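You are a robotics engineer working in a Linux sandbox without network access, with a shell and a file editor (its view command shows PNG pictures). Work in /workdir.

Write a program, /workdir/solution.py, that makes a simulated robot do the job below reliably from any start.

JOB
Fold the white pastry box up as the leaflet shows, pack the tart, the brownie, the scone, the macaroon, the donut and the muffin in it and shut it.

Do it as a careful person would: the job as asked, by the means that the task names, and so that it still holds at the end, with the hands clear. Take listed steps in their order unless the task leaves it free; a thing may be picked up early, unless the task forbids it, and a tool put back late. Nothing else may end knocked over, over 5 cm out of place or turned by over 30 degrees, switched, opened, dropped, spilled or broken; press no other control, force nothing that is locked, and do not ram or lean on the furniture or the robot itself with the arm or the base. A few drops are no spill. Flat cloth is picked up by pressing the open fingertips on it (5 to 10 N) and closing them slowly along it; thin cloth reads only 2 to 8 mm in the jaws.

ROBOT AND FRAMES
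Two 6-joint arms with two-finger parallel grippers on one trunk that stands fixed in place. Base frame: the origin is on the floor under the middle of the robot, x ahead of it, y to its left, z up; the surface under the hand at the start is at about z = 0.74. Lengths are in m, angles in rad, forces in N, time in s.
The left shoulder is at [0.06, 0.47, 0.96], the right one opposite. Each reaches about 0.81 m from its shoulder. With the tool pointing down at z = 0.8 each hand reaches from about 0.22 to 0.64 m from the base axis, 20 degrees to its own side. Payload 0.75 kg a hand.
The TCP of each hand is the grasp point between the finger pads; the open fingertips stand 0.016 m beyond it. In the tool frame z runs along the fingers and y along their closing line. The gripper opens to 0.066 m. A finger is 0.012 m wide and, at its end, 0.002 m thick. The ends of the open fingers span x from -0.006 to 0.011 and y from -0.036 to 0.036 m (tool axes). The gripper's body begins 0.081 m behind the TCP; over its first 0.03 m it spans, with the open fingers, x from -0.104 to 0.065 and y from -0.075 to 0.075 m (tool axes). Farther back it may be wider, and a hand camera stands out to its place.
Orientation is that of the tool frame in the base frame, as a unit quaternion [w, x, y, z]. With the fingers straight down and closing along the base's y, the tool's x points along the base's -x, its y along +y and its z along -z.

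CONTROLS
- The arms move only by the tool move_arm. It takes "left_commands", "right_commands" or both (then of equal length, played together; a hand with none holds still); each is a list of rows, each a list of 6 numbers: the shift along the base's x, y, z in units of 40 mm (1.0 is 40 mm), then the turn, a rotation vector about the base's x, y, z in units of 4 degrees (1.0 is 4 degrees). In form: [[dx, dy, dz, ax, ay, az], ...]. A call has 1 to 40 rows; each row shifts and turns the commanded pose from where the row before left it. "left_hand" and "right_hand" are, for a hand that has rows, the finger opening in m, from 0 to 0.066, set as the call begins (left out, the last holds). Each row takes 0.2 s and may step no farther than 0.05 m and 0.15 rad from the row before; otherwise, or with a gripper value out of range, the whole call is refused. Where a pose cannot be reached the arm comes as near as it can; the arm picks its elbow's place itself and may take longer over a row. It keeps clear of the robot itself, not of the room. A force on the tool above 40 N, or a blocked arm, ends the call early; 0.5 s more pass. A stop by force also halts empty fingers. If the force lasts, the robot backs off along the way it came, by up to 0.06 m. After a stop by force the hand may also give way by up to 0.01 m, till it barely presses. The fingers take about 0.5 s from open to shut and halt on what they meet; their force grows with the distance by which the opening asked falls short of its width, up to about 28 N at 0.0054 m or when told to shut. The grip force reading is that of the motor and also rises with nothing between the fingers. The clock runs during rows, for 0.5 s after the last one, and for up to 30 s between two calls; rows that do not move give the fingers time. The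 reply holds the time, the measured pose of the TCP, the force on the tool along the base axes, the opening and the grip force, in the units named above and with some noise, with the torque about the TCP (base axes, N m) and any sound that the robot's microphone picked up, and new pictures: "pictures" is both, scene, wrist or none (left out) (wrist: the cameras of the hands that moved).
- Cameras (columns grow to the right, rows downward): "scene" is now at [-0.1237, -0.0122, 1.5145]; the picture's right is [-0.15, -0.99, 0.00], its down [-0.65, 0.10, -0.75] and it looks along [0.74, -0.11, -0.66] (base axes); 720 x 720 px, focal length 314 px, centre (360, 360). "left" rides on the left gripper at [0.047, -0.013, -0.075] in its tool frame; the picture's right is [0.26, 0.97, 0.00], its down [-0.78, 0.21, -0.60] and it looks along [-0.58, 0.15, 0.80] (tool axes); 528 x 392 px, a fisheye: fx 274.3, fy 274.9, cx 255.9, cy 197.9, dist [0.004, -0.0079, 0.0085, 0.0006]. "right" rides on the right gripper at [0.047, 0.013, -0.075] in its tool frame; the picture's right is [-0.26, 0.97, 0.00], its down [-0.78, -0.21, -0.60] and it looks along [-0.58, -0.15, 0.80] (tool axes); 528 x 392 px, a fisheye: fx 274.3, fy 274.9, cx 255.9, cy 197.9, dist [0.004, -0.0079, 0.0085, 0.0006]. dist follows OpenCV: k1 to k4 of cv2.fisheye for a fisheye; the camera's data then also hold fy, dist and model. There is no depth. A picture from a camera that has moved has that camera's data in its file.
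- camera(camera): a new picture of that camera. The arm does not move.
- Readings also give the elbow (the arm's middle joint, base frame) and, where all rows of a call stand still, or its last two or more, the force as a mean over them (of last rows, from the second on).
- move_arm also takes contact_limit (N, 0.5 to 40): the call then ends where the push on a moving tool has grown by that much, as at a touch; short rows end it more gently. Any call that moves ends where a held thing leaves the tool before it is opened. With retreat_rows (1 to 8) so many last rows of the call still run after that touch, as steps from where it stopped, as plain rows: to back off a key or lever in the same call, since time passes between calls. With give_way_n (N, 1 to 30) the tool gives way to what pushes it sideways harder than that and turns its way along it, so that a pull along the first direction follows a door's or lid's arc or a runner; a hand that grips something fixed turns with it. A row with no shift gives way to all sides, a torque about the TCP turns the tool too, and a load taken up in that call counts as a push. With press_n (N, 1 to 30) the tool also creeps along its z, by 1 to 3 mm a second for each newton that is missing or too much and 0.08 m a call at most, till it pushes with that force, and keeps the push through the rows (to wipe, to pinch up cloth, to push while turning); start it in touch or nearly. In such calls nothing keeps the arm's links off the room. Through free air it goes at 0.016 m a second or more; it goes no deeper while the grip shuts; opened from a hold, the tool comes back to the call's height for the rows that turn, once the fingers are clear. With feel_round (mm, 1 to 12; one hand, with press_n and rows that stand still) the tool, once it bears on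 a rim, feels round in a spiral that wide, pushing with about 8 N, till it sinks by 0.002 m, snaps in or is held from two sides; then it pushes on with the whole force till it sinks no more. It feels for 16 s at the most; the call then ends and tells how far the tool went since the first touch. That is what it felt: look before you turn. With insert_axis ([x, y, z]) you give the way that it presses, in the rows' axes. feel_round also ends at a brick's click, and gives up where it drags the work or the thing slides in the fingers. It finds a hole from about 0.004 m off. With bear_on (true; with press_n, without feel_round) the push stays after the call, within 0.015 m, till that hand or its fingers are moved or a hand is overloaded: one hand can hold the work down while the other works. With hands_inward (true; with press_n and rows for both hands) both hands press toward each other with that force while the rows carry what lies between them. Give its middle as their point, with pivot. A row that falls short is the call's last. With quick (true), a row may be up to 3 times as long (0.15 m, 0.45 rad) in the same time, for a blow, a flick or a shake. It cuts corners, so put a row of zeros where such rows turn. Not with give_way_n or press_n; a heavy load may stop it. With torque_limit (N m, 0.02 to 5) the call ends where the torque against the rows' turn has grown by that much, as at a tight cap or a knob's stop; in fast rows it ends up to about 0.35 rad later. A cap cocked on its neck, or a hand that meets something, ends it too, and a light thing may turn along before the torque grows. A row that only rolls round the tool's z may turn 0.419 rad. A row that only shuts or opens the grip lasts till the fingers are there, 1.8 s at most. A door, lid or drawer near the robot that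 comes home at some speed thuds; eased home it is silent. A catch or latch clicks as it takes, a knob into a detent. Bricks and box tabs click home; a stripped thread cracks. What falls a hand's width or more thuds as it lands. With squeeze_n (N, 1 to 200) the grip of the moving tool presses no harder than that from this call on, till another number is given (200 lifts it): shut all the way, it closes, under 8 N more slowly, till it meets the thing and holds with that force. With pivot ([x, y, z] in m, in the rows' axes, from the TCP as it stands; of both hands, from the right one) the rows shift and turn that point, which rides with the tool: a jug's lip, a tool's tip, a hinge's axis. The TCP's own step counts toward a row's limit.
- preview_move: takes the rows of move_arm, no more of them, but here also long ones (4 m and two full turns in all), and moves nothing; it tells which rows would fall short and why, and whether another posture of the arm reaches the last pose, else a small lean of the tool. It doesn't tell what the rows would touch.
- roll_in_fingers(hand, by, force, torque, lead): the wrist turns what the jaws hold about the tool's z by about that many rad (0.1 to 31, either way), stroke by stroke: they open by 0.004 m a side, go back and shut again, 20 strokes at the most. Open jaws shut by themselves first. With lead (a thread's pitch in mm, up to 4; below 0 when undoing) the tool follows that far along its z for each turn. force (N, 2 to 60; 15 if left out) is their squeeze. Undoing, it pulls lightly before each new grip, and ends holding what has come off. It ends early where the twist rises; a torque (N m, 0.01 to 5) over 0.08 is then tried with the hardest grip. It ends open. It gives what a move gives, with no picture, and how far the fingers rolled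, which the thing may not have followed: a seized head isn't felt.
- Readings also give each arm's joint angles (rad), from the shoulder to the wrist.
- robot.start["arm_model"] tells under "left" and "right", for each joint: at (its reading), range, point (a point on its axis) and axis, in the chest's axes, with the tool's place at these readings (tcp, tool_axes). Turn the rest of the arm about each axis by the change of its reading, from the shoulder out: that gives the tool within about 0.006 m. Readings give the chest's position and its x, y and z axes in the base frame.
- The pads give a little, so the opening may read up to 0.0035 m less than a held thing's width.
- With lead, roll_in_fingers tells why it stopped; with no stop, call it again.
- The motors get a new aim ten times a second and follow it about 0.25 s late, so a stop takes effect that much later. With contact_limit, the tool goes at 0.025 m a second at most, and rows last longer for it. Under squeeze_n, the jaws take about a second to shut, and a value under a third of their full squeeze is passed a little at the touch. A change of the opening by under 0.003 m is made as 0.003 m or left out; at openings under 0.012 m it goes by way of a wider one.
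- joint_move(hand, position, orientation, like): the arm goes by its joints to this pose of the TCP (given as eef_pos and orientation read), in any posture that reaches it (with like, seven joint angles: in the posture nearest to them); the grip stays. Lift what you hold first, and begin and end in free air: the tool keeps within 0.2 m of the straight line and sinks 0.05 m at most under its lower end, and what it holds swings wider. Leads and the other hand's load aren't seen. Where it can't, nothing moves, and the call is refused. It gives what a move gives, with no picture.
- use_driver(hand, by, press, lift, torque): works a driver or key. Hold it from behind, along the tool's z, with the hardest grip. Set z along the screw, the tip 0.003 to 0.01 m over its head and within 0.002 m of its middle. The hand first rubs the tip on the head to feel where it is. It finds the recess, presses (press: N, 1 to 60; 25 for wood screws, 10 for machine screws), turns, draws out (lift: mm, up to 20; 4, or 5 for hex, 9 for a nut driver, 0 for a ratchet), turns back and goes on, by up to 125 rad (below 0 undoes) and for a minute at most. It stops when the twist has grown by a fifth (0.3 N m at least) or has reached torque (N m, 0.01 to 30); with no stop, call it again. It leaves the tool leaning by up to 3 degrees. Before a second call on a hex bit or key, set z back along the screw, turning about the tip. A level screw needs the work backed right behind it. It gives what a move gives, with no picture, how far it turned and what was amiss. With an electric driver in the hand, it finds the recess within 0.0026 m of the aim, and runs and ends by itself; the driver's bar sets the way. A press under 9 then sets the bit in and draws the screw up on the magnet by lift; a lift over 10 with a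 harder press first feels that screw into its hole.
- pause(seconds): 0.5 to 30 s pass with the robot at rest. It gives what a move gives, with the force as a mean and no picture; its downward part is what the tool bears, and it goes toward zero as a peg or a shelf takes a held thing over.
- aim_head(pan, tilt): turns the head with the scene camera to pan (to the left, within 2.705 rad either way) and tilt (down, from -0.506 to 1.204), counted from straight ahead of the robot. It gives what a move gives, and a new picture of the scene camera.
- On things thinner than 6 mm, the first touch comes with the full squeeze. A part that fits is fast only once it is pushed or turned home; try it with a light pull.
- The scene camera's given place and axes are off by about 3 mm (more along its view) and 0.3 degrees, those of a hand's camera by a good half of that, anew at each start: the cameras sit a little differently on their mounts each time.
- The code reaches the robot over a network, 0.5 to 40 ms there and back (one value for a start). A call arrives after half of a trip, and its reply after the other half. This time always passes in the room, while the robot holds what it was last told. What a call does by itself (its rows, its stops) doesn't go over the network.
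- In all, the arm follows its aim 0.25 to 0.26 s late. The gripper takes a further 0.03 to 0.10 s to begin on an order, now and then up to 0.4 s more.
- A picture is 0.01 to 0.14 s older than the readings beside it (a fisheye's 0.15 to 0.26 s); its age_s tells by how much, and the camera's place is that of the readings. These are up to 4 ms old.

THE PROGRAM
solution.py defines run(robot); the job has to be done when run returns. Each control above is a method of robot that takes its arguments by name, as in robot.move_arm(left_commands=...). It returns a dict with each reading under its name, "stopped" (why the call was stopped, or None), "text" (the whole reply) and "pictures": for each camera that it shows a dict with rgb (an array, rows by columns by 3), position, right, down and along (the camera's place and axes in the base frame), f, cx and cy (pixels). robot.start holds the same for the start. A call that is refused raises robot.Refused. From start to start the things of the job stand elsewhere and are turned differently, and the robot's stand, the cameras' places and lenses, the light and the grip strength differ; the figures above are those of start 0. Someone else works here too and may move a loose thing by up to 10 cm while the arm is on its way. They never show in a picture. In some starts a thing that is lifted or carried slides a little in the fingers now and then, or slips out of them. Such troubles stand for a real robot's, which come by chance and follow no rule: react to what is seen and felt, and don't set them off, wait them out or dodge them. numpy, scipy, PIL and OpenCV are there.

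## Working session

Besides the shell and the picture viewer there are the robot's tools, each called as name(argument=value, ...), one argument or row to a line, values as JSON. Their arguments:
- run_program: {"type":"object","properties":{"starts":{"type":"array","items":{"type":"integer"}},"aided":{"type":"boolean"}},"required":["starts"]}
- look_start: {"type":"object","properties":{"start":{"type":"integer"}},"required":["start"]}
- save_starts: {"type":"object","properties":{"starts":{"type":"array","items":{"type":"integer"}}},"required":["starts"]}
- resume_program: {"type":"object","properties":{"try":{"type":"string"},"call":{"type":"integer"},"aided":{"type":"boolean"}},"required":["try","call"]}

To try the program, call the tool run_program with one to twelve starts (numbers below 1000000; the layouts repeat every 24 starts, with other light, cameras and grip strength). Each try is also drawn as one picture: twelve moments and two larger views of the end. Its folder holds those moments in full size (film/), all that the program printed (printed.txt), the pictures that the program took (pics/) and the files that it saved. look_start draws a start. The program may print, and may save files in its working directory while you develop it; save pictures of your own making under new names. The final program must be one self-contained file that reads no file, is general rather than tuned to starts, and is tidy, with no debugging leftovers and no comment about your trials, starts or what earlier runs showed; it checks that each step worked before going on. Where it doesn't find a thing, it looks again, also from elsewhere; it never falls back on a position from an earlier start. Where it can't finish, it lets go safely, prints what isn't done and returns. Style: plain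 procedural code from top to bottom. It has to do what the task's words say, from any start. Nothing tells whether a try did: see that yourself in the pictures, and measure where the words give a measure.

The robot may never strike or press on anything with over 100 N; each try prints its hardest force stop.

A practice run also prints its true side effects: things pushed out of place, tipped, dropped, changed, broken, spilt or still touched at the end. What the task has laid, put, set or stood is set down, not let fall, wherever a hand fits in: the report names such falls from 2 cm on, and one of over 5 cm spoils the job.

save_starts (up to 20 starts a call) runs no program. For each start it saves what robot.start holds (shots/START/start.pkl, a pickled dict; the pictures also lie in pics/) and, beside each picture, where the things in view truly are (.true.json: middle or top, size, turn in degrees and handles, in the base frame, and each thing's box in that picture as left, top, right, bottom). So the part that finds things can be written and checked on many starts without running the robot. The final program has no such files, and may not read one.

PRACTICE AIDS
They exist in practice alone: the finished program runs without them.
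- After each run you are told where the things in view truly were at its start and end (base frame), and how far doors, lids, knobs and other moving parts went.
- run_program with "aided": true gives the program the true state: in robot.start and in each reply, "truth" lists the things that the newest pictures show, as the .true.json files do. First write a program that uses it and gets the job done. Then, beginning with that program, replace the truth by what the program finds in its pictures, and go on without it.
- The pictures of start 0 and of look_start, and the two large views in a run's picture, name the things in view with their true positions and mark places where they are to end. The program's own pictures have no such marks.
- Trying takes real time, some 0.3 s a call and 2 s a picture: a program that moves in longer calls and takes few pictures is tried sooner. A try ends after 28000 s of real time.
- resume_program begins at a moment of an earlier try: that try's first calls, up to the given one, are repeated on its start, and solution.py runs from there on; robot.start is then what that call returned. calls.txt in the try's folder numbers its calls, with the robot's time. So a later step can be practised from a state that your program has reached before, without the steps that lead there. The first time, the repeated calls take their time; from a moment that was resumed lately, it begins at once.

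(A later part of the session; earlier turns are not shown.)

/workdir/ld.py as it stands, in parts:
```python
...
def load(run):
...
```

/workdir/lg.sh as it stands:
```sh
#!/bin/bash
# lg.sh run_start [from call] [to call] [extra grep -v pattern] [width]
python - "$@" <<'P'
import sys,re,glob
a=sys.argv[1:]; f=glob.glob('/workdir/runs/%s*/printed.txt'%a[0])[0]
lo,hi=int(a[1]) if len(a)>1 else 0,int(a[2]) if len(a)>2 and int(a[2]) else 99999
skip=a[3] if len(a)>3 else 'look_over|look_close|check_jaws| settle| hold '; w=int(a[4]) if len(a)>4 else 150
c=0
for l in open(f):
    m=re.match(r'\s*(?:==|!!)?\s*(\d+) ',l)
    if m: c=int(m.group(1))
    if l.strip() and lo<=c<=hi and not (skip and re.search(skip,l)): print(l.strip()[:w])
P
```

```bash
cd /workdir; ./lg.sh 100_start8 20 310 'look_over|check_jaws|pinch_up| hold ' 175 | cut -c1-175
```

```text
20 peek cpu 3  box(293,145,31.5) err(1.5,-0.0,-0.2)
== 20 t=40 choosing a side wall ()
23 see_pastries muf(614,90)e(3,-3)0.76
25 see_pastries mac(593,-102)e(-9,-3)0.57
25 find_pastries tar(460,-107)e(4,1)0.92 bro(559,-20)e(-6,2)0.89 don(550,-197)e(-2,6)0.83 sco(343,-59)e(-1,3)0.82 muf(614,90)e(3,-3)0.76 mac(593,-102)e(-9,-3)0.57
25 easier_side side+
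26 peek cpu 2  box(294,146,31.5) err(1.6,-0.0,-0.2)
== 26 t=56 making room for a side wall ()
28 find_pastries tar(460,-107)e(4,1)0.92 bro(559,-20)e(-6,2)0.90 don(550,-197)e(-2,6)0.84 sco(343,-59)e(-1,3)0.82 muf(616,97)e(5,4)0.62 mac(592,-98)e(-10,1)0.46
29 see_pastries sco(345,-60)e(1,2)0.88
38 see_pastries sco(460,-177)e(2,3)0.85
40 find_pastries tar(460,-107)e(4,1)0.92 bro(559,-20)e(-6,2)0.89sq don(550,-197)e(-2,6)0.84 sco(460,-179)e(2,1)0.81 muf(616,97)e(5,4)0.62 mac(592,-98)e(-10,1)0.55
40 move_box [293.9 145.4  31.6]
41 peek cpu 3  box(294,145,31.5) err(1.5,-0.5,-0.2)
== 41 t=88 folding up a side wall ('side+',)
41 settle [0. 1. 0.]
43 look_close left box(293,146,31.7) err(1.1,0.2,0.1) s0.0/0.0
58 look_close left box(293,146,32.1) err(2.6,-1.2,0.2) s-0.1/0.0
58 settle [0. 1. 0.]
72 look_close left box(276,137,32.9) err(2.9,-2.1,0.1) s4.6/0.0
75 find_pastries tar(460,-104)e(4,4)0.92 bro(559,-20)e(-6,2)0.91sq don(550,-197)e(-2,6)0.84 sco(460,-179)e(2,1)0.80 muf(616,97)e(5,4)0.60 mac(592,-98)e(-10,1)0.55
85 move_box [305.  140.   32.6]
85 settle [0. 1. 0.]
88 look_close left box(305,142,34.1) err(0.0,1.5,0.1) s6.7/0.0
102 look_close left box(290,131,34.1) err(2.3,-1.5,-0.0) s9.8/0.0
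102 settle [0. 1. 0.]
117 look_close left box(275,118,34.2) err(2.0,-2.0,0.1) s12.9/0.0
120 find_pastries bro(559,-20)e(-6,2)0.93sq tar(460,-104)e(4,4)0.92 don(550,-197)e(-2,6)0.84 sco(460,-176)e(2,4)0.81 muf(616,97)e(5,4)0.64 mac(592,-98)e(-10,1)0.52
130 move_box [305.  120.   34.1]
130 settle [ -0.1   1.   10.  -18. ]
138 look_close left box(309,120,35.4) err(0.9,-1.4,0.1) s16.4/0.0
148 judge 0 [366, 8, 12, -18] box(308,122,35.9) err(1.8,0.6,0.2) fe+=-40 s+=97 be+=-41
149 peek cpu 6 fe+=-40 s+=97 be+=-41 box(308,122,35.9) err(1.8,0.6,0.2)
== 149 t=263 making room for the other side wall ()
155 find_pastries bro(559,-20)e(-6,2)0.92sq tar(460,-104)e(4,4)0.92 don(550,-197)e(-2,6)0.84 sco(460,-176)e(2,4)0.80 muf(616,97)e(5,4)0.63 mac(592,-98)e(-10,1)0.52
156 see_pastries muf(614,92)e(3,-1)0.78
165 see_pastries muf(590,198)e(6,1)0.83
167 find_pastries bro(559,-20)e(-6,2)0.93sq tar(460,-104)e(4,4)0.92 don(550,-197)e(-2,6)0.84 sco(460,-176)e(2,4)0.81 muf(580,196)e(-4,-1)0.80 mac(592,-98)e(-10,1)0.53
169 look_close left box(300,126,36.0) err(-7.0,3.4,0.2) s100.2/0.0
175 carry_box left ('side+', 0.0, 1, 0) [96.5 57.3  2.4] box(399,172,38.4) err(0.5,0.1,-0.1)
175 move_box [405. 180.  38.]
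176 peek cpu 23 s+=90 be+=-41 fe+=-40 box(399,172,38.4) err(0.5,0.1,-0.1)
== 176 t=339 folding up the other side wall ('side-',)
176 settle [ 0. -1.  0.]
178 look_close left box(399,173,38.6) err(0.7,1.1,0.0) s93.5/0.0
193 look_close left box(412,190,40.5) err(1.2,0.4,0.2) s92.5/0.3
193 settle [ 0. -1.  0.]
207 look_close left box(431,205,39.9) err(2.4,0.9,-0.1) s92.2/9.0
207 settle [ 0. -1.  0.]
221 look_close left box(443,220,41.9) err(1.9,0.4,0.3) s91.9/13.1
225 see_pastries none
227 see_pastries none
229 see_pastries none
231 see_pastries none
231 find_pastries bro(559,-20)e(-6,2)0.93sq tar(460,-104)e(4,4)0.92 don(550,-197)e(-2,6)0.84 sco(460,-176)e(2,4)0.82 mac(592,-98)e(-10,1)0.47
234 look_close left box(440,221,41.5) err(-0.2,2.3,-0.1) s91.2/13.8
240 carry_box left ('side+', 0.0, 1, 0) [-86.1 -79.4   6.4] box(356,139,47.9) err(1.2,0.9,-0.2)
240 move_box [355. 140.  48.]
240 settle [  0.1  -1.  -20.  -18. ]
249 look_close left box(355,136,47.5) err(1.1,-1.1,-0.5) s91.8/14.7
256 judge 2 [59, 162, 329, 267] box(416,188,38.6) err(2.8,1.5,-0.2) I=2 T=2 F=-5 s-=19 fe+=-34 s+=89
folding up the other side wall: the side wall does not stand
260 settle [  0.1  -1.  -20.  -18. ]
269 look_close left box(411,185,38.1) err(-1.7,-1.8,-0.5) s91.6/21.4
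285 judge 0 [217, 204, 110, 66] box(432,189,36.4) err(2.3,-1.1,0.3) OFF fe-:-41/-31 s-:90/83 be-:-41/-1 fe-=-31 s-=83 fe+=-34 s+=89
286 peek cpu 13 fe-=-31 s-=83 fe+=-34 s+=89 box(432,189,36.4) err(2.3,-1.1,0.3) OFF fe-:-41/-31 s-:90/83 be-:-41/-1
== 286 t=558 folding in the ears ('back ear-',)
292 find_pastries tar(460,-104)e(4,4)0.92 bro(559,-20)e(-6,2)0.89 don(550,-197)e(-2,6)0.83 sco(460,-176)e(2,4)0.82 muf(604,235)e(5,4)0.78 muf(262,241)e(-337,10)0.61
293 see_pastries none
folding in the ears: the pastry is not where it was
296 find_pastries tar(460,-104)e(4,4)0.92 bro(559,-20)e(-6,2)0.89 don(547,-197)e(-5,6)0.84 sco(460,-176)e(2,4)0.81 muf(604,235)e(5,4)0.77 muf(262,241)e(-337,10)0.60
297 see_pastries none
folding in the ears: the pastry is not where it was
300 find_pastries tar(460,-104)e(4,4)0.92 bro(559,-20)e(-6,2)0.89 don(550,-197)e(-2,6)0.84 sco(460,-176)e(2,4)0.81 muf(604,235)e(5,4)0.75 muf(262,241)e(-337,10)0.60
301 see_pastries none
folding in the ears: the pastry is not where it was
304 find_pastries tar(460,-104)e(4,4)0.92 bro(559,-20)e(-6,2)0.89 don(547,-197)e(-5,6)0.84 sco(460,-176)e(2,4)0.81 muf(604,235)e(5,4)0.76 muf(262,241)e(-337,10)0.60
305 see_pastries none
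folding in the ears: the pastry is not where it was
Not done: folding in the ears, and all that follows it.
END 306 604.9
```

View /workdir/runs/100_start8/film.png

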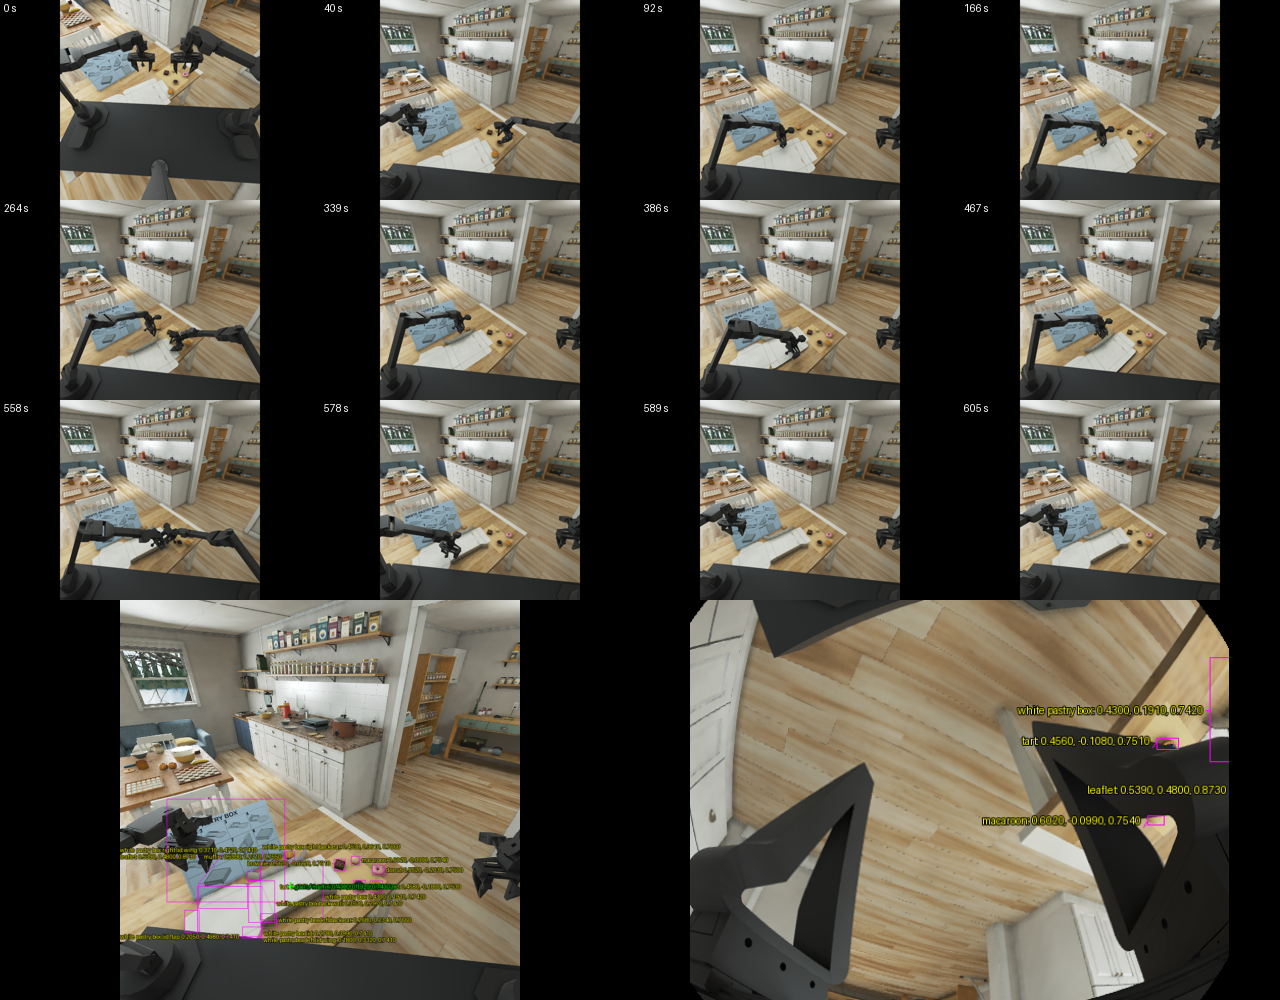

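```bash
cd /workdir; ./lg.sh 100_start8 240 286 'look_over|check_jaws' 150 | grep -i "hold"; ./lg.sh 100_start23 20 330 'look_over|check_jaws|pinch_up|find_past|see_past' 130; grep "^  !! 486" runs/100_start15/printed.txt;  ./lg.sh 100_start15 470 505 'check_jaws' 200; python - <<'E'
import pickle
L,_=pickle.load(open('/workdir/runs/100_start15/log.pkl','rb'))
for e in L:
    if e[0] in (486,530): print([l for l in e[2]['text'].split('\n') if 'reach' in l], e[2]['left_eef_pos'], e[2]['left_joint angles'])
E
```

```text
247 hold right [ 0.7 -1.1]
267 hold right [ 0.5 -1. ]
20 peek cpu 3  box(298,198,73.6) err(0.6,-2.5,0.3)
== 20 t=41 choosing a side wall ()
23 easier_side side+
24 peek cpu 2  box(298,198,73.7) err(0.4,-2.4,0.3)
== 24 t=51 making room for a side wall ()
32 hold left [ 0.2 -0.1]
36 move_box [292.5 160.   73.7]
37 peek cpu 1  box(293,162,71.9) err(0.3,-2.2,0.3)
== 37 t=70 folding up a side wall ('side+',)
37 settle [-0.  1.  0.]
39 look_close left box(293,162,71.3) err(-0.2,-2.5,-0.2) s0.0/0.0
53 look_close left box(288,154,70.7) err(0.8,-2.7,-0.0) s2.4/0.0
53 settle [-0.  1.  0.]
67 look_close left box(281,142,70.0) err(1.5,-3.1,-0.2) s7.4/0.0
67 settle [-0.  1.  0.]
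81 look_close left box(271,128,66.9) err(1.2,-3.5,-0.3) s13.4/0.0
90 hold left [-0.3 -0.9]
94 move_box [292.5 160.   67.1]
94 settle [ -0.1   1.    0.  -18. ]
101 hold right [-0.3 -2. ]
103 look_close left box(293,154,68.5) err(1.5,-4.0,-0.4) s16.5/0.0
112 judge 0 [253, 4, -18, -20] box(292,154,69.2) err(1.6,-2.5,-0.5) fe+=-40 s+=96 be+=-40
113 peek cpu 6 fe+=-40 s+=96 be+=-40 box(292,154,69.2) err(1.6,-2.3,-0.5)
== 113 t=185 making room for the other side wall ()
161 look_close left box(289,150,69.6) err(-1.3,-6.3,-0.1) OFF fe+:-46/-40 s97.6/0.0
167 carry_box left ('side+', 0.0, 1, 0) [101.5   5.3 -36.7] box(388,154,33.1) err(-0.7,-2.0,-0.2)
167 move_box [392.5 160.   33. ]
168 peek cpu 45 s+=90 fe+=-40 be+=-40 box(388,154,33.1) err(-0.7,-2.0,-0.2)
== 168 t=356 folding up the other side wall ('side-',)
168 settle [ 0. -1.  0.]
170 look_close left box(389,154,33.2) err(0.0,-1.6,-0.1) s93.3/0.0
184 look_close left box(400,168,34.5) err(0.0,-1.0,-0.1) s93.2/-0.8
184 settle [ 0. -1.  0.]
198 look_close left box(414,182,35.9) err(0.4,-2.0,-0.3) s93.4/-0.9
205 look_close left box(419,184,36.0) err(4.9,-0.4,-0.2) OFF s+:96/90 s96.4/-1.8
211 carry_box left ('side+', -0.03, 1, -10) [-8.3 -2.   1.9] box(408,181,37.6) err(-0.4,-1.5,-0.1)
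211 move_box [405. 180.  38.]
211 settle [ 0. -1.  0.]
213 look_close left box(408,182,37.5) err(-0.4,-0.1,-0.3) s94.7/-1.7
227 look_close left box(425,203,40.2) err(-0.4,-1.4,-0.3) s93.6/-0.6
232 look_close left box(429,204,40.7) err(3.3,0.2,0.1) s95.6/-1.7
238 carry_box left ('side+', -0.06, 1, -10) [-2.3 -0.7  0.8] box(426,203,41.4) err(-0.1,-1.8,-0.2)
244 hold left [0.7 0.3]
248 move_box [417.5 200.   43. ]
248 settle [ 0. -1.  0.]
250 look_close left box(417,199,41.0) err(0.2,-1.1,-0.4) s94.1/-1.9
264 look_close left box(429,217,43.1) err(0.7,-1.1,-0.1) s94.0/-1.0
273 hold left [0.8 0.7]
277 move_box [417.5 200.   43.1]
277 settle [ 0. -1.  0.]
279 look_close left box(418,199,42.2) err(0.1,-0.4,-0.3) s94.7/-1.3
293 look_close left box(433,215,43.2) err(0.9,-1.0,-0.4) s94.5/-0.3
302 hold left [0.9 0.8]
306 move_box [417.5 200.   43.3]
306 settle [ 0. -1.  0.]
308 look_close left box(417,201,42.7) err(-0.3,-0.1,-0.3) s94.1/-1.4
322 look_close left box(434,219,43.5) err(0.9,-1.1,-0.4) s93.7/-0.3
  !! 486 ["left hand out of reach, approached as far as the arm can: row 2 (row 2: the arm would meet the robot's body; short by 0.008 m and "]
471 peek cpu 1 I=93 F=90 T=88 s+=90 fl=-11 s-=90 be+=98 be-=98 box(351,29,19.8) err(-1.3,0.9,0.4) OFF fl:0/-11
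== 471 t=853 folding up the wings and the flap ('flap',)
473 look_over 193/227 box(369,35,10.0) err(0.3,2.2,0.7) OFF fl:0/-11
475 look_over 194/227 box(369,35,10.0) err(0.6,2.4,0.9) OFF fl:0/-11
475 look_close left box(369,35,10.0) err(0.6,2.4,0.9) OFF fl:0/-11 s90.0/90.0
482 peek cpu 1 I=93 F=90 T=87 fl=69 s+=90 s-=90 L=-4 w-=53 box(369,35,10.0) err(0.5,2.3,1.1) OFF w-:64/53
== 482 t=874 pressing in the wings ('wing-',)
485 look_over 169/230 box(367,36,7.9) err(-2.6,0.2,-0.9) OFF w-:65/53
485 look_close left box(367,36,7.9) err(-2.6,0.2,-0.9) OFF w-:65/53 s90.0/90.0
!! 486 ["left hand out of reach, approached as far as the arm can: row 2 (row 2: the arm would meet the robot's body; short by 0.008 m and "]
pressing in the wings: a pose was out of reach
490 look_over 198/265 box(367,36,8.0) err(-1.8,0.5,-0.7) OFF w-:65/53
490 settle [0. 1. 0.]
495 look_over 228/314 box(368,36,8.4) err(-1.2,1.0,-0.5)
495 look_close right box(368,36,8.8) err(-1.5,0.6,-0.0) s90.0/90.0
499 look_over 166/242 box(367,35,8.1) err(-2.1,1.0,-0.7) OFF w-:66/53
499 look_close left box(375,32,10.5) err(5.0,-1.6,1.7) OFF w-:66/53 s90.0/90.0
!! 500 ["left hand out of reach, approached as far as the arm can: row 2 (row 2: the arm would meet the robot's body; short by 0.009 m and "]
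pressing in the wings: a pose was out of reach
504 look_over 188/269 box(369,35,8.7) err(-0.3,1.4,-0.1) OFF w-:66/53
505 settle [0. 1. 0.]
```

```bash
cd /workdir; ls dev; wc -l dev/p*.py; cat mke.sh mk.sh st.sh lg.sh show.sh
```

```text
base.py
dbg.py
dbg_old.py
e0.py
e1.py
e10.py
e11.py
e12.py
e13.py
e14.py
e15.py
e16.py
e17.py
e18.py
e19.py
e2.py
e20.py
e21.py
e22.py
e23.py
e24.py
e25.py
e26.py
e27.py
e28.py
e3.py
e30.py
e31.py
e32.py
e33.py
e34.py
e35.py
e36.py
e37.py
e4.py
e5.py
e6.py
e7.py
e8.py
e9.py
kin.py
p1_core.py
p2_model.py
p3_room.py
p4_move.py
p5_plan.py
p6_hold.py
p7_fold.py
p8_lid.py
p9_pack.py
state.py
x4_plan.py
x5_hold.py
x6_fold.py
x7_lid.py
   193 dev/p1_core.py
   373 dev/p2_model.py
   171 dev/p3_room.py
   244 dev/p4_move.py
   261 dev/p5_plan.py
   345 dev/p6_hold.py
   371 dev/p7_fold.py
   228 dev/p8_lid.py
   435 dev/p9_pack.py
  2621 total
#!/bin/bash
./mk.sh $(cd dev; ls p[0-9]_*.py) dbg.py state.py "$@"
#!/bin/bash
cd /workdir/dev; cat "$@" > /workdir/solution.py
#!/bin/bash
# st.sh run_dir call -> dev/state.py
python - "$1" "$2" <<'P'
import sys,base64,glob
f=glob.glob(f'/workdir/runs/{sys.argv[1]}*/state_{sys.argv[2]}.pkl')[0]
open('/workdir/dev/state.py','w').write('BLOB=%r\n'%base64.b64encode(open(f,'rb').read()).decode())
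print(f)
P
#!/bin/bash
# lg.sh run_start [from call] [to call] [extra grep -v pattern] [width]
python - "$@" <<'P'
import sys,re,glob
a=sys.argv[1:]; f=glob.glob('/workdir/runs/%s*/printed.txt'%a[0])[0]
lo,hi=int(a[1]) if len(a)>1 else 0,int(a[2]) if len(a)>2 and int(a[2]) else 99999
skip=a[3] if len(a)>3 else 'look_over|look_close|check_jaws| settle| hold '; w=int(a[4]) if len(a)>4 else 150
c=0
for l in open(f):
    m=re.match(r'\s*(?:==|!!)?\s*(\d+) ',l)
    if m: c=int(m.group(1))
    if l.strip() and lo<=c<=hi and not (skip and re.search(skip,l)): print(l.strip()[:w])
P
#!/bin/bash
# show.sh name...  prints function definitions
python - "$@" <<'P'
import sys,glob,re
S=''.join(open(f).read() for f in sorted(glob.glob('/workdir/dev/p[0-9]_*.py')))
for n in sys.argv[1:]:
    i=S.index('def %s('%n); print(S[i:i+re.search(r'\n\n\n|\n*\Z',S[i:]).start()]); print()
P
```

```bash
cd /workdir; cat dev/p9_pack.py
```

```text
# ---------------------------------------------------------------- finding the pastries

PASTRY_COUNT = 6
SLOTS = [(x, y) for y in (0.068, 0.006, -0.056) for x in (-0.042, 0.042)]


def view_pose(hand, place, swing, lean, height):
    """The hand's camera looks at a place on the table from this height."""
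    heading = outward_heading(hand, place) + np.radians(swing)
    way = about_z(heading)[:, 0]
    camera = np.r_[place[:2], TABLE] + height * (UP - way * np.tan(np.radians(26 + lean)))
    return tip_pose(camera, tool_axes(heading, way, lean), state['mount'][hand][0])


def view_need(hand, place, swing, lean, height):
    return need(hand, product((swing, 0.6 * swing, 0.2 * swing), range(lean, lean + 41, 10)),
                lambda *option: [view_pose(hand, place, *option, height)],
                lambda turned, leaning: abs(turned - swing) / 40 + (leaning - lean) / 40, OPEN, standing_card())


def view_from(hands, place, swing, lean, height):
    """A picture of a place by the hand that gets there best, or None."""
    needs = [view_need(hand, place, swing, lean, height) for hand in hands]
    wanted = min(needs, key=lambda entry: weigh(entry, state['x'][BOX])[1])
    hand, option = wanted['hand'], choose(wanted)
    if option is None:
        return None
    rest(other(hand))
    travel(hand, view_pose(hand, place, *option, height), 0.09, grip={hand: OPEN}, look=True)
    return hand_view(hand)


def is_near(place, places, distance):
    return any(np.linalg.norm(np.subtract(place[:2], there[:2])) < distance for there in places)


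def see_pastries(view, middles, least=0.52):
    """The pastries that a hand's picture shows round these places, the clearest first."""
    place_camera(view, state['x'])
    matches, found = [], []
    for middle in middles:
        places, score, turned = match_pastries(view, middle, (0.032, 0.032), 0.001, 0.02)
        best = np.unravel_index(score.argmax(), score.shape)
        matches.append({'at': places[best].copy(), 'turn': turned[best], 'score': score[best]})
    for match in sorted(matches, key=lambda entry: -entry['score']):
        if match['score'] > least and not is_near(match['at'], places_of(found), 0.038):
            found.append(match)
    return found


def is_in_box(place):
    return np.abs(in_box(place)[:2]).max() < SIDE_X


def inspect(place, offsets):
    """Have a hand look round a place; pastries that were not known yet join the loose ones."""
    view = view_from(HANDS, place, 0, 0, 0.17 + max(offsets) / 2)
    for pastry in [] if view is None else see_pastries(view, [place + [x, y, 0] for x, y in product(offsets, offsets)], 0.55):
        known = places_of(state['loose']) + [box_point(*slot) for slot in state['packed']]
        if not is_near(pastry['at'], known, 0.04) and within_table(pastry['at']) > 0 and gap_to_leaflet(pastry['at']) > 0.02:
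            state['loose'].append(pastry)


def missing_pastries():
    return PASTRY_COUNT - len(state['packed']) - len(state['loose'])


def find_pastries():
    """Look from above for the pastries that are not packed; a hand looks closer at doubtful places."""
    for hand in HANDS:
        rest(hand)
    known, state['loose'] = state['loose'], []
    spotted = spot_pastries(look_over(), missing_pastries() + 3)
    spotted = [entry for entry in spotted if not is_near(entry['at'], [box_point(*slot) for slot in state['packed']], 0.06)]
    for entry in spotted:
        if missing_pastries() and entry['score'] > (0.45 if is_near(entry['at'], places_of(known), 0.015) else 0.6):
            state['loose'].append(entry)
    for place in places_of(known + spotted):
        if missing_pastries() > 0 and not is_near(place, places_of(state['loose']), 0.04) and not is_near(place, state['empty'], 0.02):
            inspect(place, (0.0,))
            if not is_near(place, places_of(state['loose']), 0.04):
                state['empty'].append(place)


def search_table():
    """Go over the table with the hands' cameras till a pastry turns up."""
    for x, y in product((0.3, 0.46, 0.62), (-0.05, -0.21, -0.37, 0.11, 0.27)):
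        place = np.array([x, y, TABLE])
        if not state['loose'] and within_table(place) > -0.05 and not is_in_box(place):
            inspect(place, (-0.055, 0.0, 0.055))


def count_packed():
    """Look into the box. A pastry that lies where the wings or the flap come down counts as loose."""
    view = view_from(HANDS, box_point(0, 0), 0, -15, 0.22)
    if view is not None:
        found = see_pastries(view, [box_point(x, y) for x, y in product((-0.055, 0.0, 0.055), repeat=2)], 0.6)
        state['loose'], state['packed'] = [pastry for pastry in state['loose'] if not is_in_box(pastry['at'])], []
        for pastry in found:
            note_place(pastry)


def note_place(pastry):
    x, y, _ = in_box(pastry['at'])
    if abs(x) < 0.062 and -0.067 < y < 0.085:
        state['packed'].append((x, y))
    else:
        state['loose'].append(pastry)


# ---------------------------------------------------------------- carrying the pastries
# A grip is a place, a heading and a lean of the hand. The lean is kept while carrying, so the pastry stays level.

GRIP = np.array([0.003, 0.0, 0.0])
GRIP_HEIGHT, CARD_TOP, SOFT_SQUEEZE = 0.02, 0.0027, 3
LEANS = (0, 10, 20, 25, 30, 35, 40, 45, 50)


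def pastry_pose(place, heading, lean, height=GRIP_HEIGHT):
    return tip_pose([place[0], place[1], TABLE + height], tool_axes(heading, about_z(heading)[:, 0], lean), GRIP)


def hover_pose(*grip):
    tcp, tool = pastry_pose(*grip)
    return tcp - 0.075 * tool[:, 2], tool


def grip_need(hand, grips, dislike, opening=OPEN):
    return need(hand, grips, lambda *grip: [pastry_pose(*grip), pastry_pose(*grip, 0.09)], dislike, opening,
                joined(standing_card(), packed_pastries()))


def swing_of(hand, place, heading):
    return wrap(heading - outward_heading(hand, place))


def pick_need(hand, pastry, lean):
    headings = outward_heading(hand, pastry['at']) + np.radians(np.arange(-90, 91, 5))
    if np.isfinite(pastry['turn']):
        headings = pastry['turn'] + np.arange(4) * np.pi / 2
    return grip_need(hand, [(pastry['at'], heading, lean) for heading in headings],
                     lambda place, heading, _: 0.3 * swing_of(hand, place, heading) ** 2 + (lean / 70) ** 2)


def slot_need(hand, slot, leans):
    headings = [side + swing for side in (90, -90) for swing in (0, 12, -12, 24, -24)]
    return grip_need(hand, [(box_point(*slot), box_heading(heading), lean) for heading in headings for lean in leans],
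                     lambda _, heading, lean: 3 * np.cos(heading - box_heading(0)) ** 2 + ((lean - leans[0]) / 50) ** 2, 0.058)


def spot_need(hand, spots, lean):
    """Ways to set a pastry down on the table; the spots map to how little each is liked."""
    return grip_need(hand, [(spot, outward_heading(hand, spot) + swing, lean) for spot in spots for swing in (0, 0.6, -0.6)],
                     lambda spot, heading, _: spots[spot] + 0.3 * swing_of(hand, spot, heading) ** 2)


def plan_carry(pastry, target_need):
    """The cost, the hand and the two grips of the best way to take a pastry to where `target_need(hand, lean)` wants it."""
    plans, loose = [(np.inf, None, None, None)], state['loose']
    state['loose'] = [entry for entry in loose if entry is not pastry]
    for hand, lean in product(HANDS, LEANS):
        cost, start = best_option(pick_need(hand, pastry, lean), [state['x'][BOX]])
        if cost < TOO_HARD:
            more, end = best_option(target_need(hand, lean), [state['x'][BOX]])
            plans.append((cost + more if more < TOO_HARD else np.inf, hand, start, end))
    state['loose'] = loose
    return min(plans, key=lambda plan: plan[0])


def carry_poses(hand, start, end, height):
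    """A straight way for a pastry that is held `height` over its foot: low, but over the others and over the walls."""
    card, poses, lifts = standing_card(), [], []
    first, last = np.array(start[0][:2]), np.array(end[0][:2])
    for share in np.linspace(0, 1, int(np.linalg.norm(last - first) / 0.02) + 2):
        place = first + share * (last - first)
        swing = (1 - share) * swing_of(hand, *start[:2]) + share * swing_of(hand, *end[:2])
        poses.append(pastry_pose(place, outward_heading(hand, place) + swing, start[2], height))
        below = card[0][np.linalg.norm(card[0][:, :2] - place, axis=1) < 0.038, 2] - TABLE
        options = max(0.042, below.max(initial=0) + 0.014) + np.arange(0, 0.1, 0.012)
        gaps = gap_between(arm_balls(hand, *stacked([(poses[-1][0] + lift * UP, poses[-1][1]) for lift in options]), OPEN), card)
        lifts.append(options[np.minimum(gaps, 0.006).argmax()])
    return [(tcp + max(lifts[max(k - 1, 0):k + 2]) * UP, tool) for k, (tcp, tool) in enumerate(poses)]


def base_height(place):
    return CARD_TOP if lies_on_card(np.r_[place[:2], TABLE + PASTRY_MIDDLE]) else 0.0


def set_down(hand, grip, height):
    """Lower the held pastry onto its place, let go and look at it."""
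    tcp, tool = pastry_pose(*grip, height + base_height(grip[0]) + 0.0005)
    move({hand: [(tcp + 0.012 * UP, tool)]}, step=0.012)
    move({hand: [(tcp, tool)]}, step=0.004, wait=1, touching=(hand,))
    check_jaws(hand, 'the pastry', 0.03, 0.062)
    state['arm'][hand]['holds'] = None
    set_jaws(hand, np.clip(jaws(hand)[0] + 0.01, 0.057, OPEN))
    move({hand: [(tcp + 0.035 * UP, tool)]}, step=0.008)
    move({hand: [hover_pose(*grip)]}, grip={hand: OPEN}, wait=1, look=True)
    return see_pastries(hand_view(hand), [grip[0]])


def carry_pastry(pastry, target_need):
    """Look at a pastry, take it gently and set it down where it is wanted. Returns it as it is seen there."""
    for number in range(3):
        cost, hand, start, end = plan_carry(pastry, target_need)
        if not np.isfinite(cost):
            raise Mishap('no hand can carry the pastry')
        if number and distance_to(hand, hover_pose(*start)) < 0.03:
            break
        rest(other(hand))
        travel(hand, hover_pose(*start), grip={hand: OPEN}, squeeze_n=200, wait=1, look=True)
        seen = see_pastries(hand_view(hand), [pastry['at']])
        if not seen:
            state['loose'] = [entry for entry in state['loose'] if entry is not pastry]
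            raise Mishap('the pastry is not where it was')
        still = number and is_near(pastry['at'], [seen[0]['at']], 0.012)
        pastry.update(seen[0])
        if still:
            start = (pastry['at'], *start[1:])
            break
    else:
        raise Mishap('the pastry does not keep still in the pictures')
    tcp, tool = pastry_pose(*start, GRIP_HEIGHT + base_height(start[0]))
    move({hand: [(tcp - 0.045 * tool[:, 2], tool)]}, step=0.012)
    move({hand: [(tcp, tool)]}, step=0.007, wait=1)
    set_jaws(hand, 0.0, SOFT_SQUEEZE, 8)
    check_jaws(hand, 'the pastry', 0.03, 0.062)
    height = tip_now(hand, GRIP)[2] - TABLE - base_height(start[0])
    state['loose'] = [entry for entry in state['loose'] if entry is not pastry]
    state['arm'][hand]['holds'] = 'pastry'
    try:
        move({hand: carry_poses(hand, start, end, height)}, step=0.02, degrees=6)
        check_jaws(hand, 'the pastry', 0.03, 0.062)
        seen = set_down(hand, end, height)
    except Mishap:
        if state['arm'][hand]['holds'] and jaws(hand)[0] > 0.03 and jaws(hand)[1] > 1:
            here = (tip_now(hand, GRIP), end[1], end[2])
            move({hand: carry_poses(hand, here, start, height)}, step=0.012)
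            set_down(hand, start, height)
        raise
    if not seen:
        raise Mishap('the pastry is not where it was set down')
    return seen[0]


def free_spots():
    """Places on the table that are clear of the box and of the leaflet."""
    spots = np.array([(x, y, TABLE) for x in np.arange(0.26, 0.65, 0.022) for y in np.arange(-0.42, 0.22, 0.022)])
    spots = spots[(within_table(spots) > 0.04) & (gap_to_leaflet(spots) > 0.06)]
    return spots[~swept_places(np.tile(state['x'][BOX], (1, 3, 1)), spots, 0.012)[0]]


def set_aside(pastries, spots, hindering, home):
    """Take one of these pastries to a spot near `home` where it does not hinder, or at least a good way toward
    `home`, from where the other hand can go on. Returns whether that was possible."""
    away = np.linalg.norm(spots[:, :2] - home, axis=1)
    for hinders, pastry in product((False, True), sorted(pastries, key=lambda entry: np.linalg.norm(entry['at'][:2] - home))):
        others = np.array([entry['at'] for entry in state['loose'] if entry is not pastry] + [(9.0, 9.0, 0.0)])
        room = np.linalg.norm(spots[:, None, :2] - others[:, :2], axis=-1).min(1)
        useful = away < np.linalg.norm(pastry['at'][:2] - home) - 0.08 if hinders else ~hindering
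        dislike = 3 * away + np.clip((0.085 - room) / 0.03, 0, None)
        liked = {tuple(spots[k, :2]): dislike[k] for k in np.flatnonzero(useful & (room > 0.064))}
        if liked and np.isfinite(plan_carry(pastry, lambda hand, lean: spot_need(hand, liked, lean))[0]):
            placed = carry_pastry(pastry, lambda hand, lean: spot_need(hand, liked, lean))
            state['loose'].append(placed)
            return True
    return False


def free_slot():
    """The first slot that is still free, or else the roomiest place in the box."""
    places = np.array(SLOTS + list(product(np.linspace(-0.05, 0.05, 11), np.linspace(-0.058, 0.072, 14))))
    taken = np.array(state['packed'] + [in_box(entry['at'])[:2] for entry in state['loose']] + [(9.0, 9.0)])
    return tuple(places[np.minimum(np.linalg.norm(places[:, None] - taken, axis=-1).min(1), 0.054).argmax()])


def pack_one():
    """Pack the next pastry. One that no hand can take straight to the box is first brought nearer."""
    if not state['loose']:
        count_packed()
        find_pastries()
        search_table()
    if len(state['packed']) >= PASTRY_COUNT:
        return
    if not state['loose']:
        raise Mishap('a pastry cannot be found')
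    slot, order = free_slot(), sorted(state['loose'], key=lambda entry: np.linalg.norm(in_box(entry['at'])))
    for pastry in order:
        if np.isfinite(plan_carry(pastry, lambda hand, lean: slot_need(hand, slot, [lean]))[0]):
            try:
                return note_place(carry_pastry(pastry, lambda hand, lean: slot_need(hand, slot, [lean])))
            except Mishap:
                let_go()
                count_packed()
                find_pastries()
                raise
    spots = free_spots()
    if not set_aside(order, spots, np.ones(len(spots), bool), (0.34, -0.04)):
        raise Mishap('no hand can take a pastry to the box')


def check_table():
    """If anything like a pastry still lies outside the box, count again."""
    for hand in HANDS:
        rest(hand)
    best = [entry for entry in spot_pastries(look_over(), PASTRY_COUNT + 1) if not is_in_box(entry['at'])][:1]
    if best and best[0]['score'] > 0.56:
        view = view_from(HANDS, best[0]['at'], 0, 0, 0.17)
        if view is not None and see_pastries(view, places_of(best), 0.6):
            count_packed()
            state['packed'] = state['packed'][:PASTRY_COUNT - 1]
            find_pastries()


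def pack_needs():
    return [slot_need('right', slot, (0, 10, 20, 30)) for slot in SLOTS[:2] + SLOTS[-2:]] + shut_needs()


# ---------------------------------------------------------------- the job

CHECK_VIEWS = {'left': ((0.08, -10, -10, 0.26), (-0.05, -45, 15, 0.2), (0.0, 35, -10, 0.2), (0.12, 20, 5, 0.2)),
               'right': ((-0.08, 20, 15, 0.24), (-0.1, -20, 25, 0.19), (-0.12, 45, 25, 0.18))}


def survey():
    """Find the blank and the table's edges; then each hand looks at the blank to learn where it truly is."""
    for hand in HANDS:
        fix_aim(hand)
    move({hand: [rest_pose(hand)] for hand in HANDS}, step=0.04)
    for pan, tilt in ((0.1, 0.55), (0.3, 0.7), (-0.1, 0.7)):
        view = make_view(take_reply(dict(state['reply'], **state['robot'].aim_head(pan=pan, tilt=tilt))), 'scene')
        reset(BOX, find_blank(view)[0], [0.02, 0.02, 0.05])
        count, share = fit_view(view, (4, 3, 2, 2))
        if count > 80 and share > 0.55:
            break
    else:
        raise Mishap('the blank is not in sight')
    accept(view)
    find_room(view)
    for hand in HANDS:
        learnt = 0
        for y, swing, lean, height in CHECK_VIEWS[hand]:
            view = view_from([hand], box_point(0, y), swing, lean, height)
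            if view is not None:
                look_over(0.0005)
                if fit_view(view, (12, 8, 5, 3, 2), None if learnt else rough_aim(view))[1] > 0.45:
                    accept(view)
                    learnt += 1
        if learnt < 2:
            raise Mishap(f'the {hand} hand cannot make out the blank')


def let_go():
    """Both hands leave what they hold or bear on, and rise clear of it."""
    for hand in HANDS:
        arm = state['arm'][hand]
        for _ in range(3):
            try:
                holds, arm['holds'] = arm['holds'], None
                if holds == 'box':
                    tip_box(0)
                if arm['opening'] < 0.02:
                    set_jaws(hand, min(jaws(hand)[0] + 0.024, OPEN))
                if is_pressing(hand):
                    lift_off(hand)
                points = card_points()
                if gap_between(standing_arm(hand), (points, np.zeros(len(points)))) < 0.025:
                    draw_back(hand, 0.05, touching=(hand,))
                if not np.allclose(raised(arm['goal'], 0.06)[0], arm['goal'][0]):
                    move({hand: [raised(arm['goal'], 0.07)]})
                break
            except (Mishap, state['robot'].Refused) as mishap:
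                print(f'while letting go: {mishap}')


def attempt(what, step, *arguments):
    for number in range(4):
        try:
            if number:
                let_go()
                look_over()
            return step(*arguments)
        except (Mishap, state['robot'].Refused) as mishap:
            print(f'{what}: {mishap}')
    raise GiveUp(what)


def do_job():
    attempt('finding the box', survey)
    first = attempt('choosing a side wall', easier_side)
    second = SIDES[1 - SIDES.index(first)]
    attempt('making room for a side wall', lambda: make_room(side_needs(first)))
    attempt('folding up a side wall', fold_side, first)
    attempt('making room for the other side wall', lambda: make_room(side_needs(second, ear_needs())))
    attempt('folding up the other side wall', fold_side, second)
    for name in EARS:
        attempt('folding in the ears', fold_ear, name)
    for name in EARS[::-3]:
        attempt('pressing in the back ears', squeeze_ear, name)
    attempt('making room for the front wall', lambda: make_room(front_needs()))
    attempt('raising the front wall', raise_front)
    attempt('rolling the front wall', roll_front)
    attempt('making room for the lid', lambda: make_room(lid_needs(), True))
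    for name in WINGS + ('flap',):
        attempt('folding up the wings and the flap', fold_rim, name)
    for name in WINGS:
        attempt('pressing in the wings', flatten_wing, name)
    attempt('raising the back wall', raise_back)
    attempt('making room for packing', lambda: make_room(pack_needs(), True))
    for _ in range(3 * PASTRY_COUNT):
        if len(state['packed']) < PASTRY_COUNT:
            attempt('packing the pastries', pack_one)
            if len(state['packed']) >= PASTRY_COUNT:
                attempt('checking the table', check_table)
    if len(state['packed']) < PASTRY_COUNT:
        raise GiveUp('packing the pastries')
    attempt('shutting the lid', shut_lid)


def run(robot):
    start_estimate()
    start_arms(robot)
    state.update({'mount': {hand: find_mount(make_view(robot.start, hand)) for hand in HANDS},
                  'springy': {}, 'edges': [], 'leaflet': None, 'loose': [], 'packed': [], 'empty': []})
    try:
        do_job()
        print('The box is folded, packed and shut.')
    except GiveUp as step:
        print(f'Not done: {step}, and all that follows it.')
    let_go()
    for hand in HANDS:
        try:
            rest(hand)
        except (Mishap, robot.Refused) as mishap:
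            print(f'The {hand} hand stays where it is: {mishap}')
```

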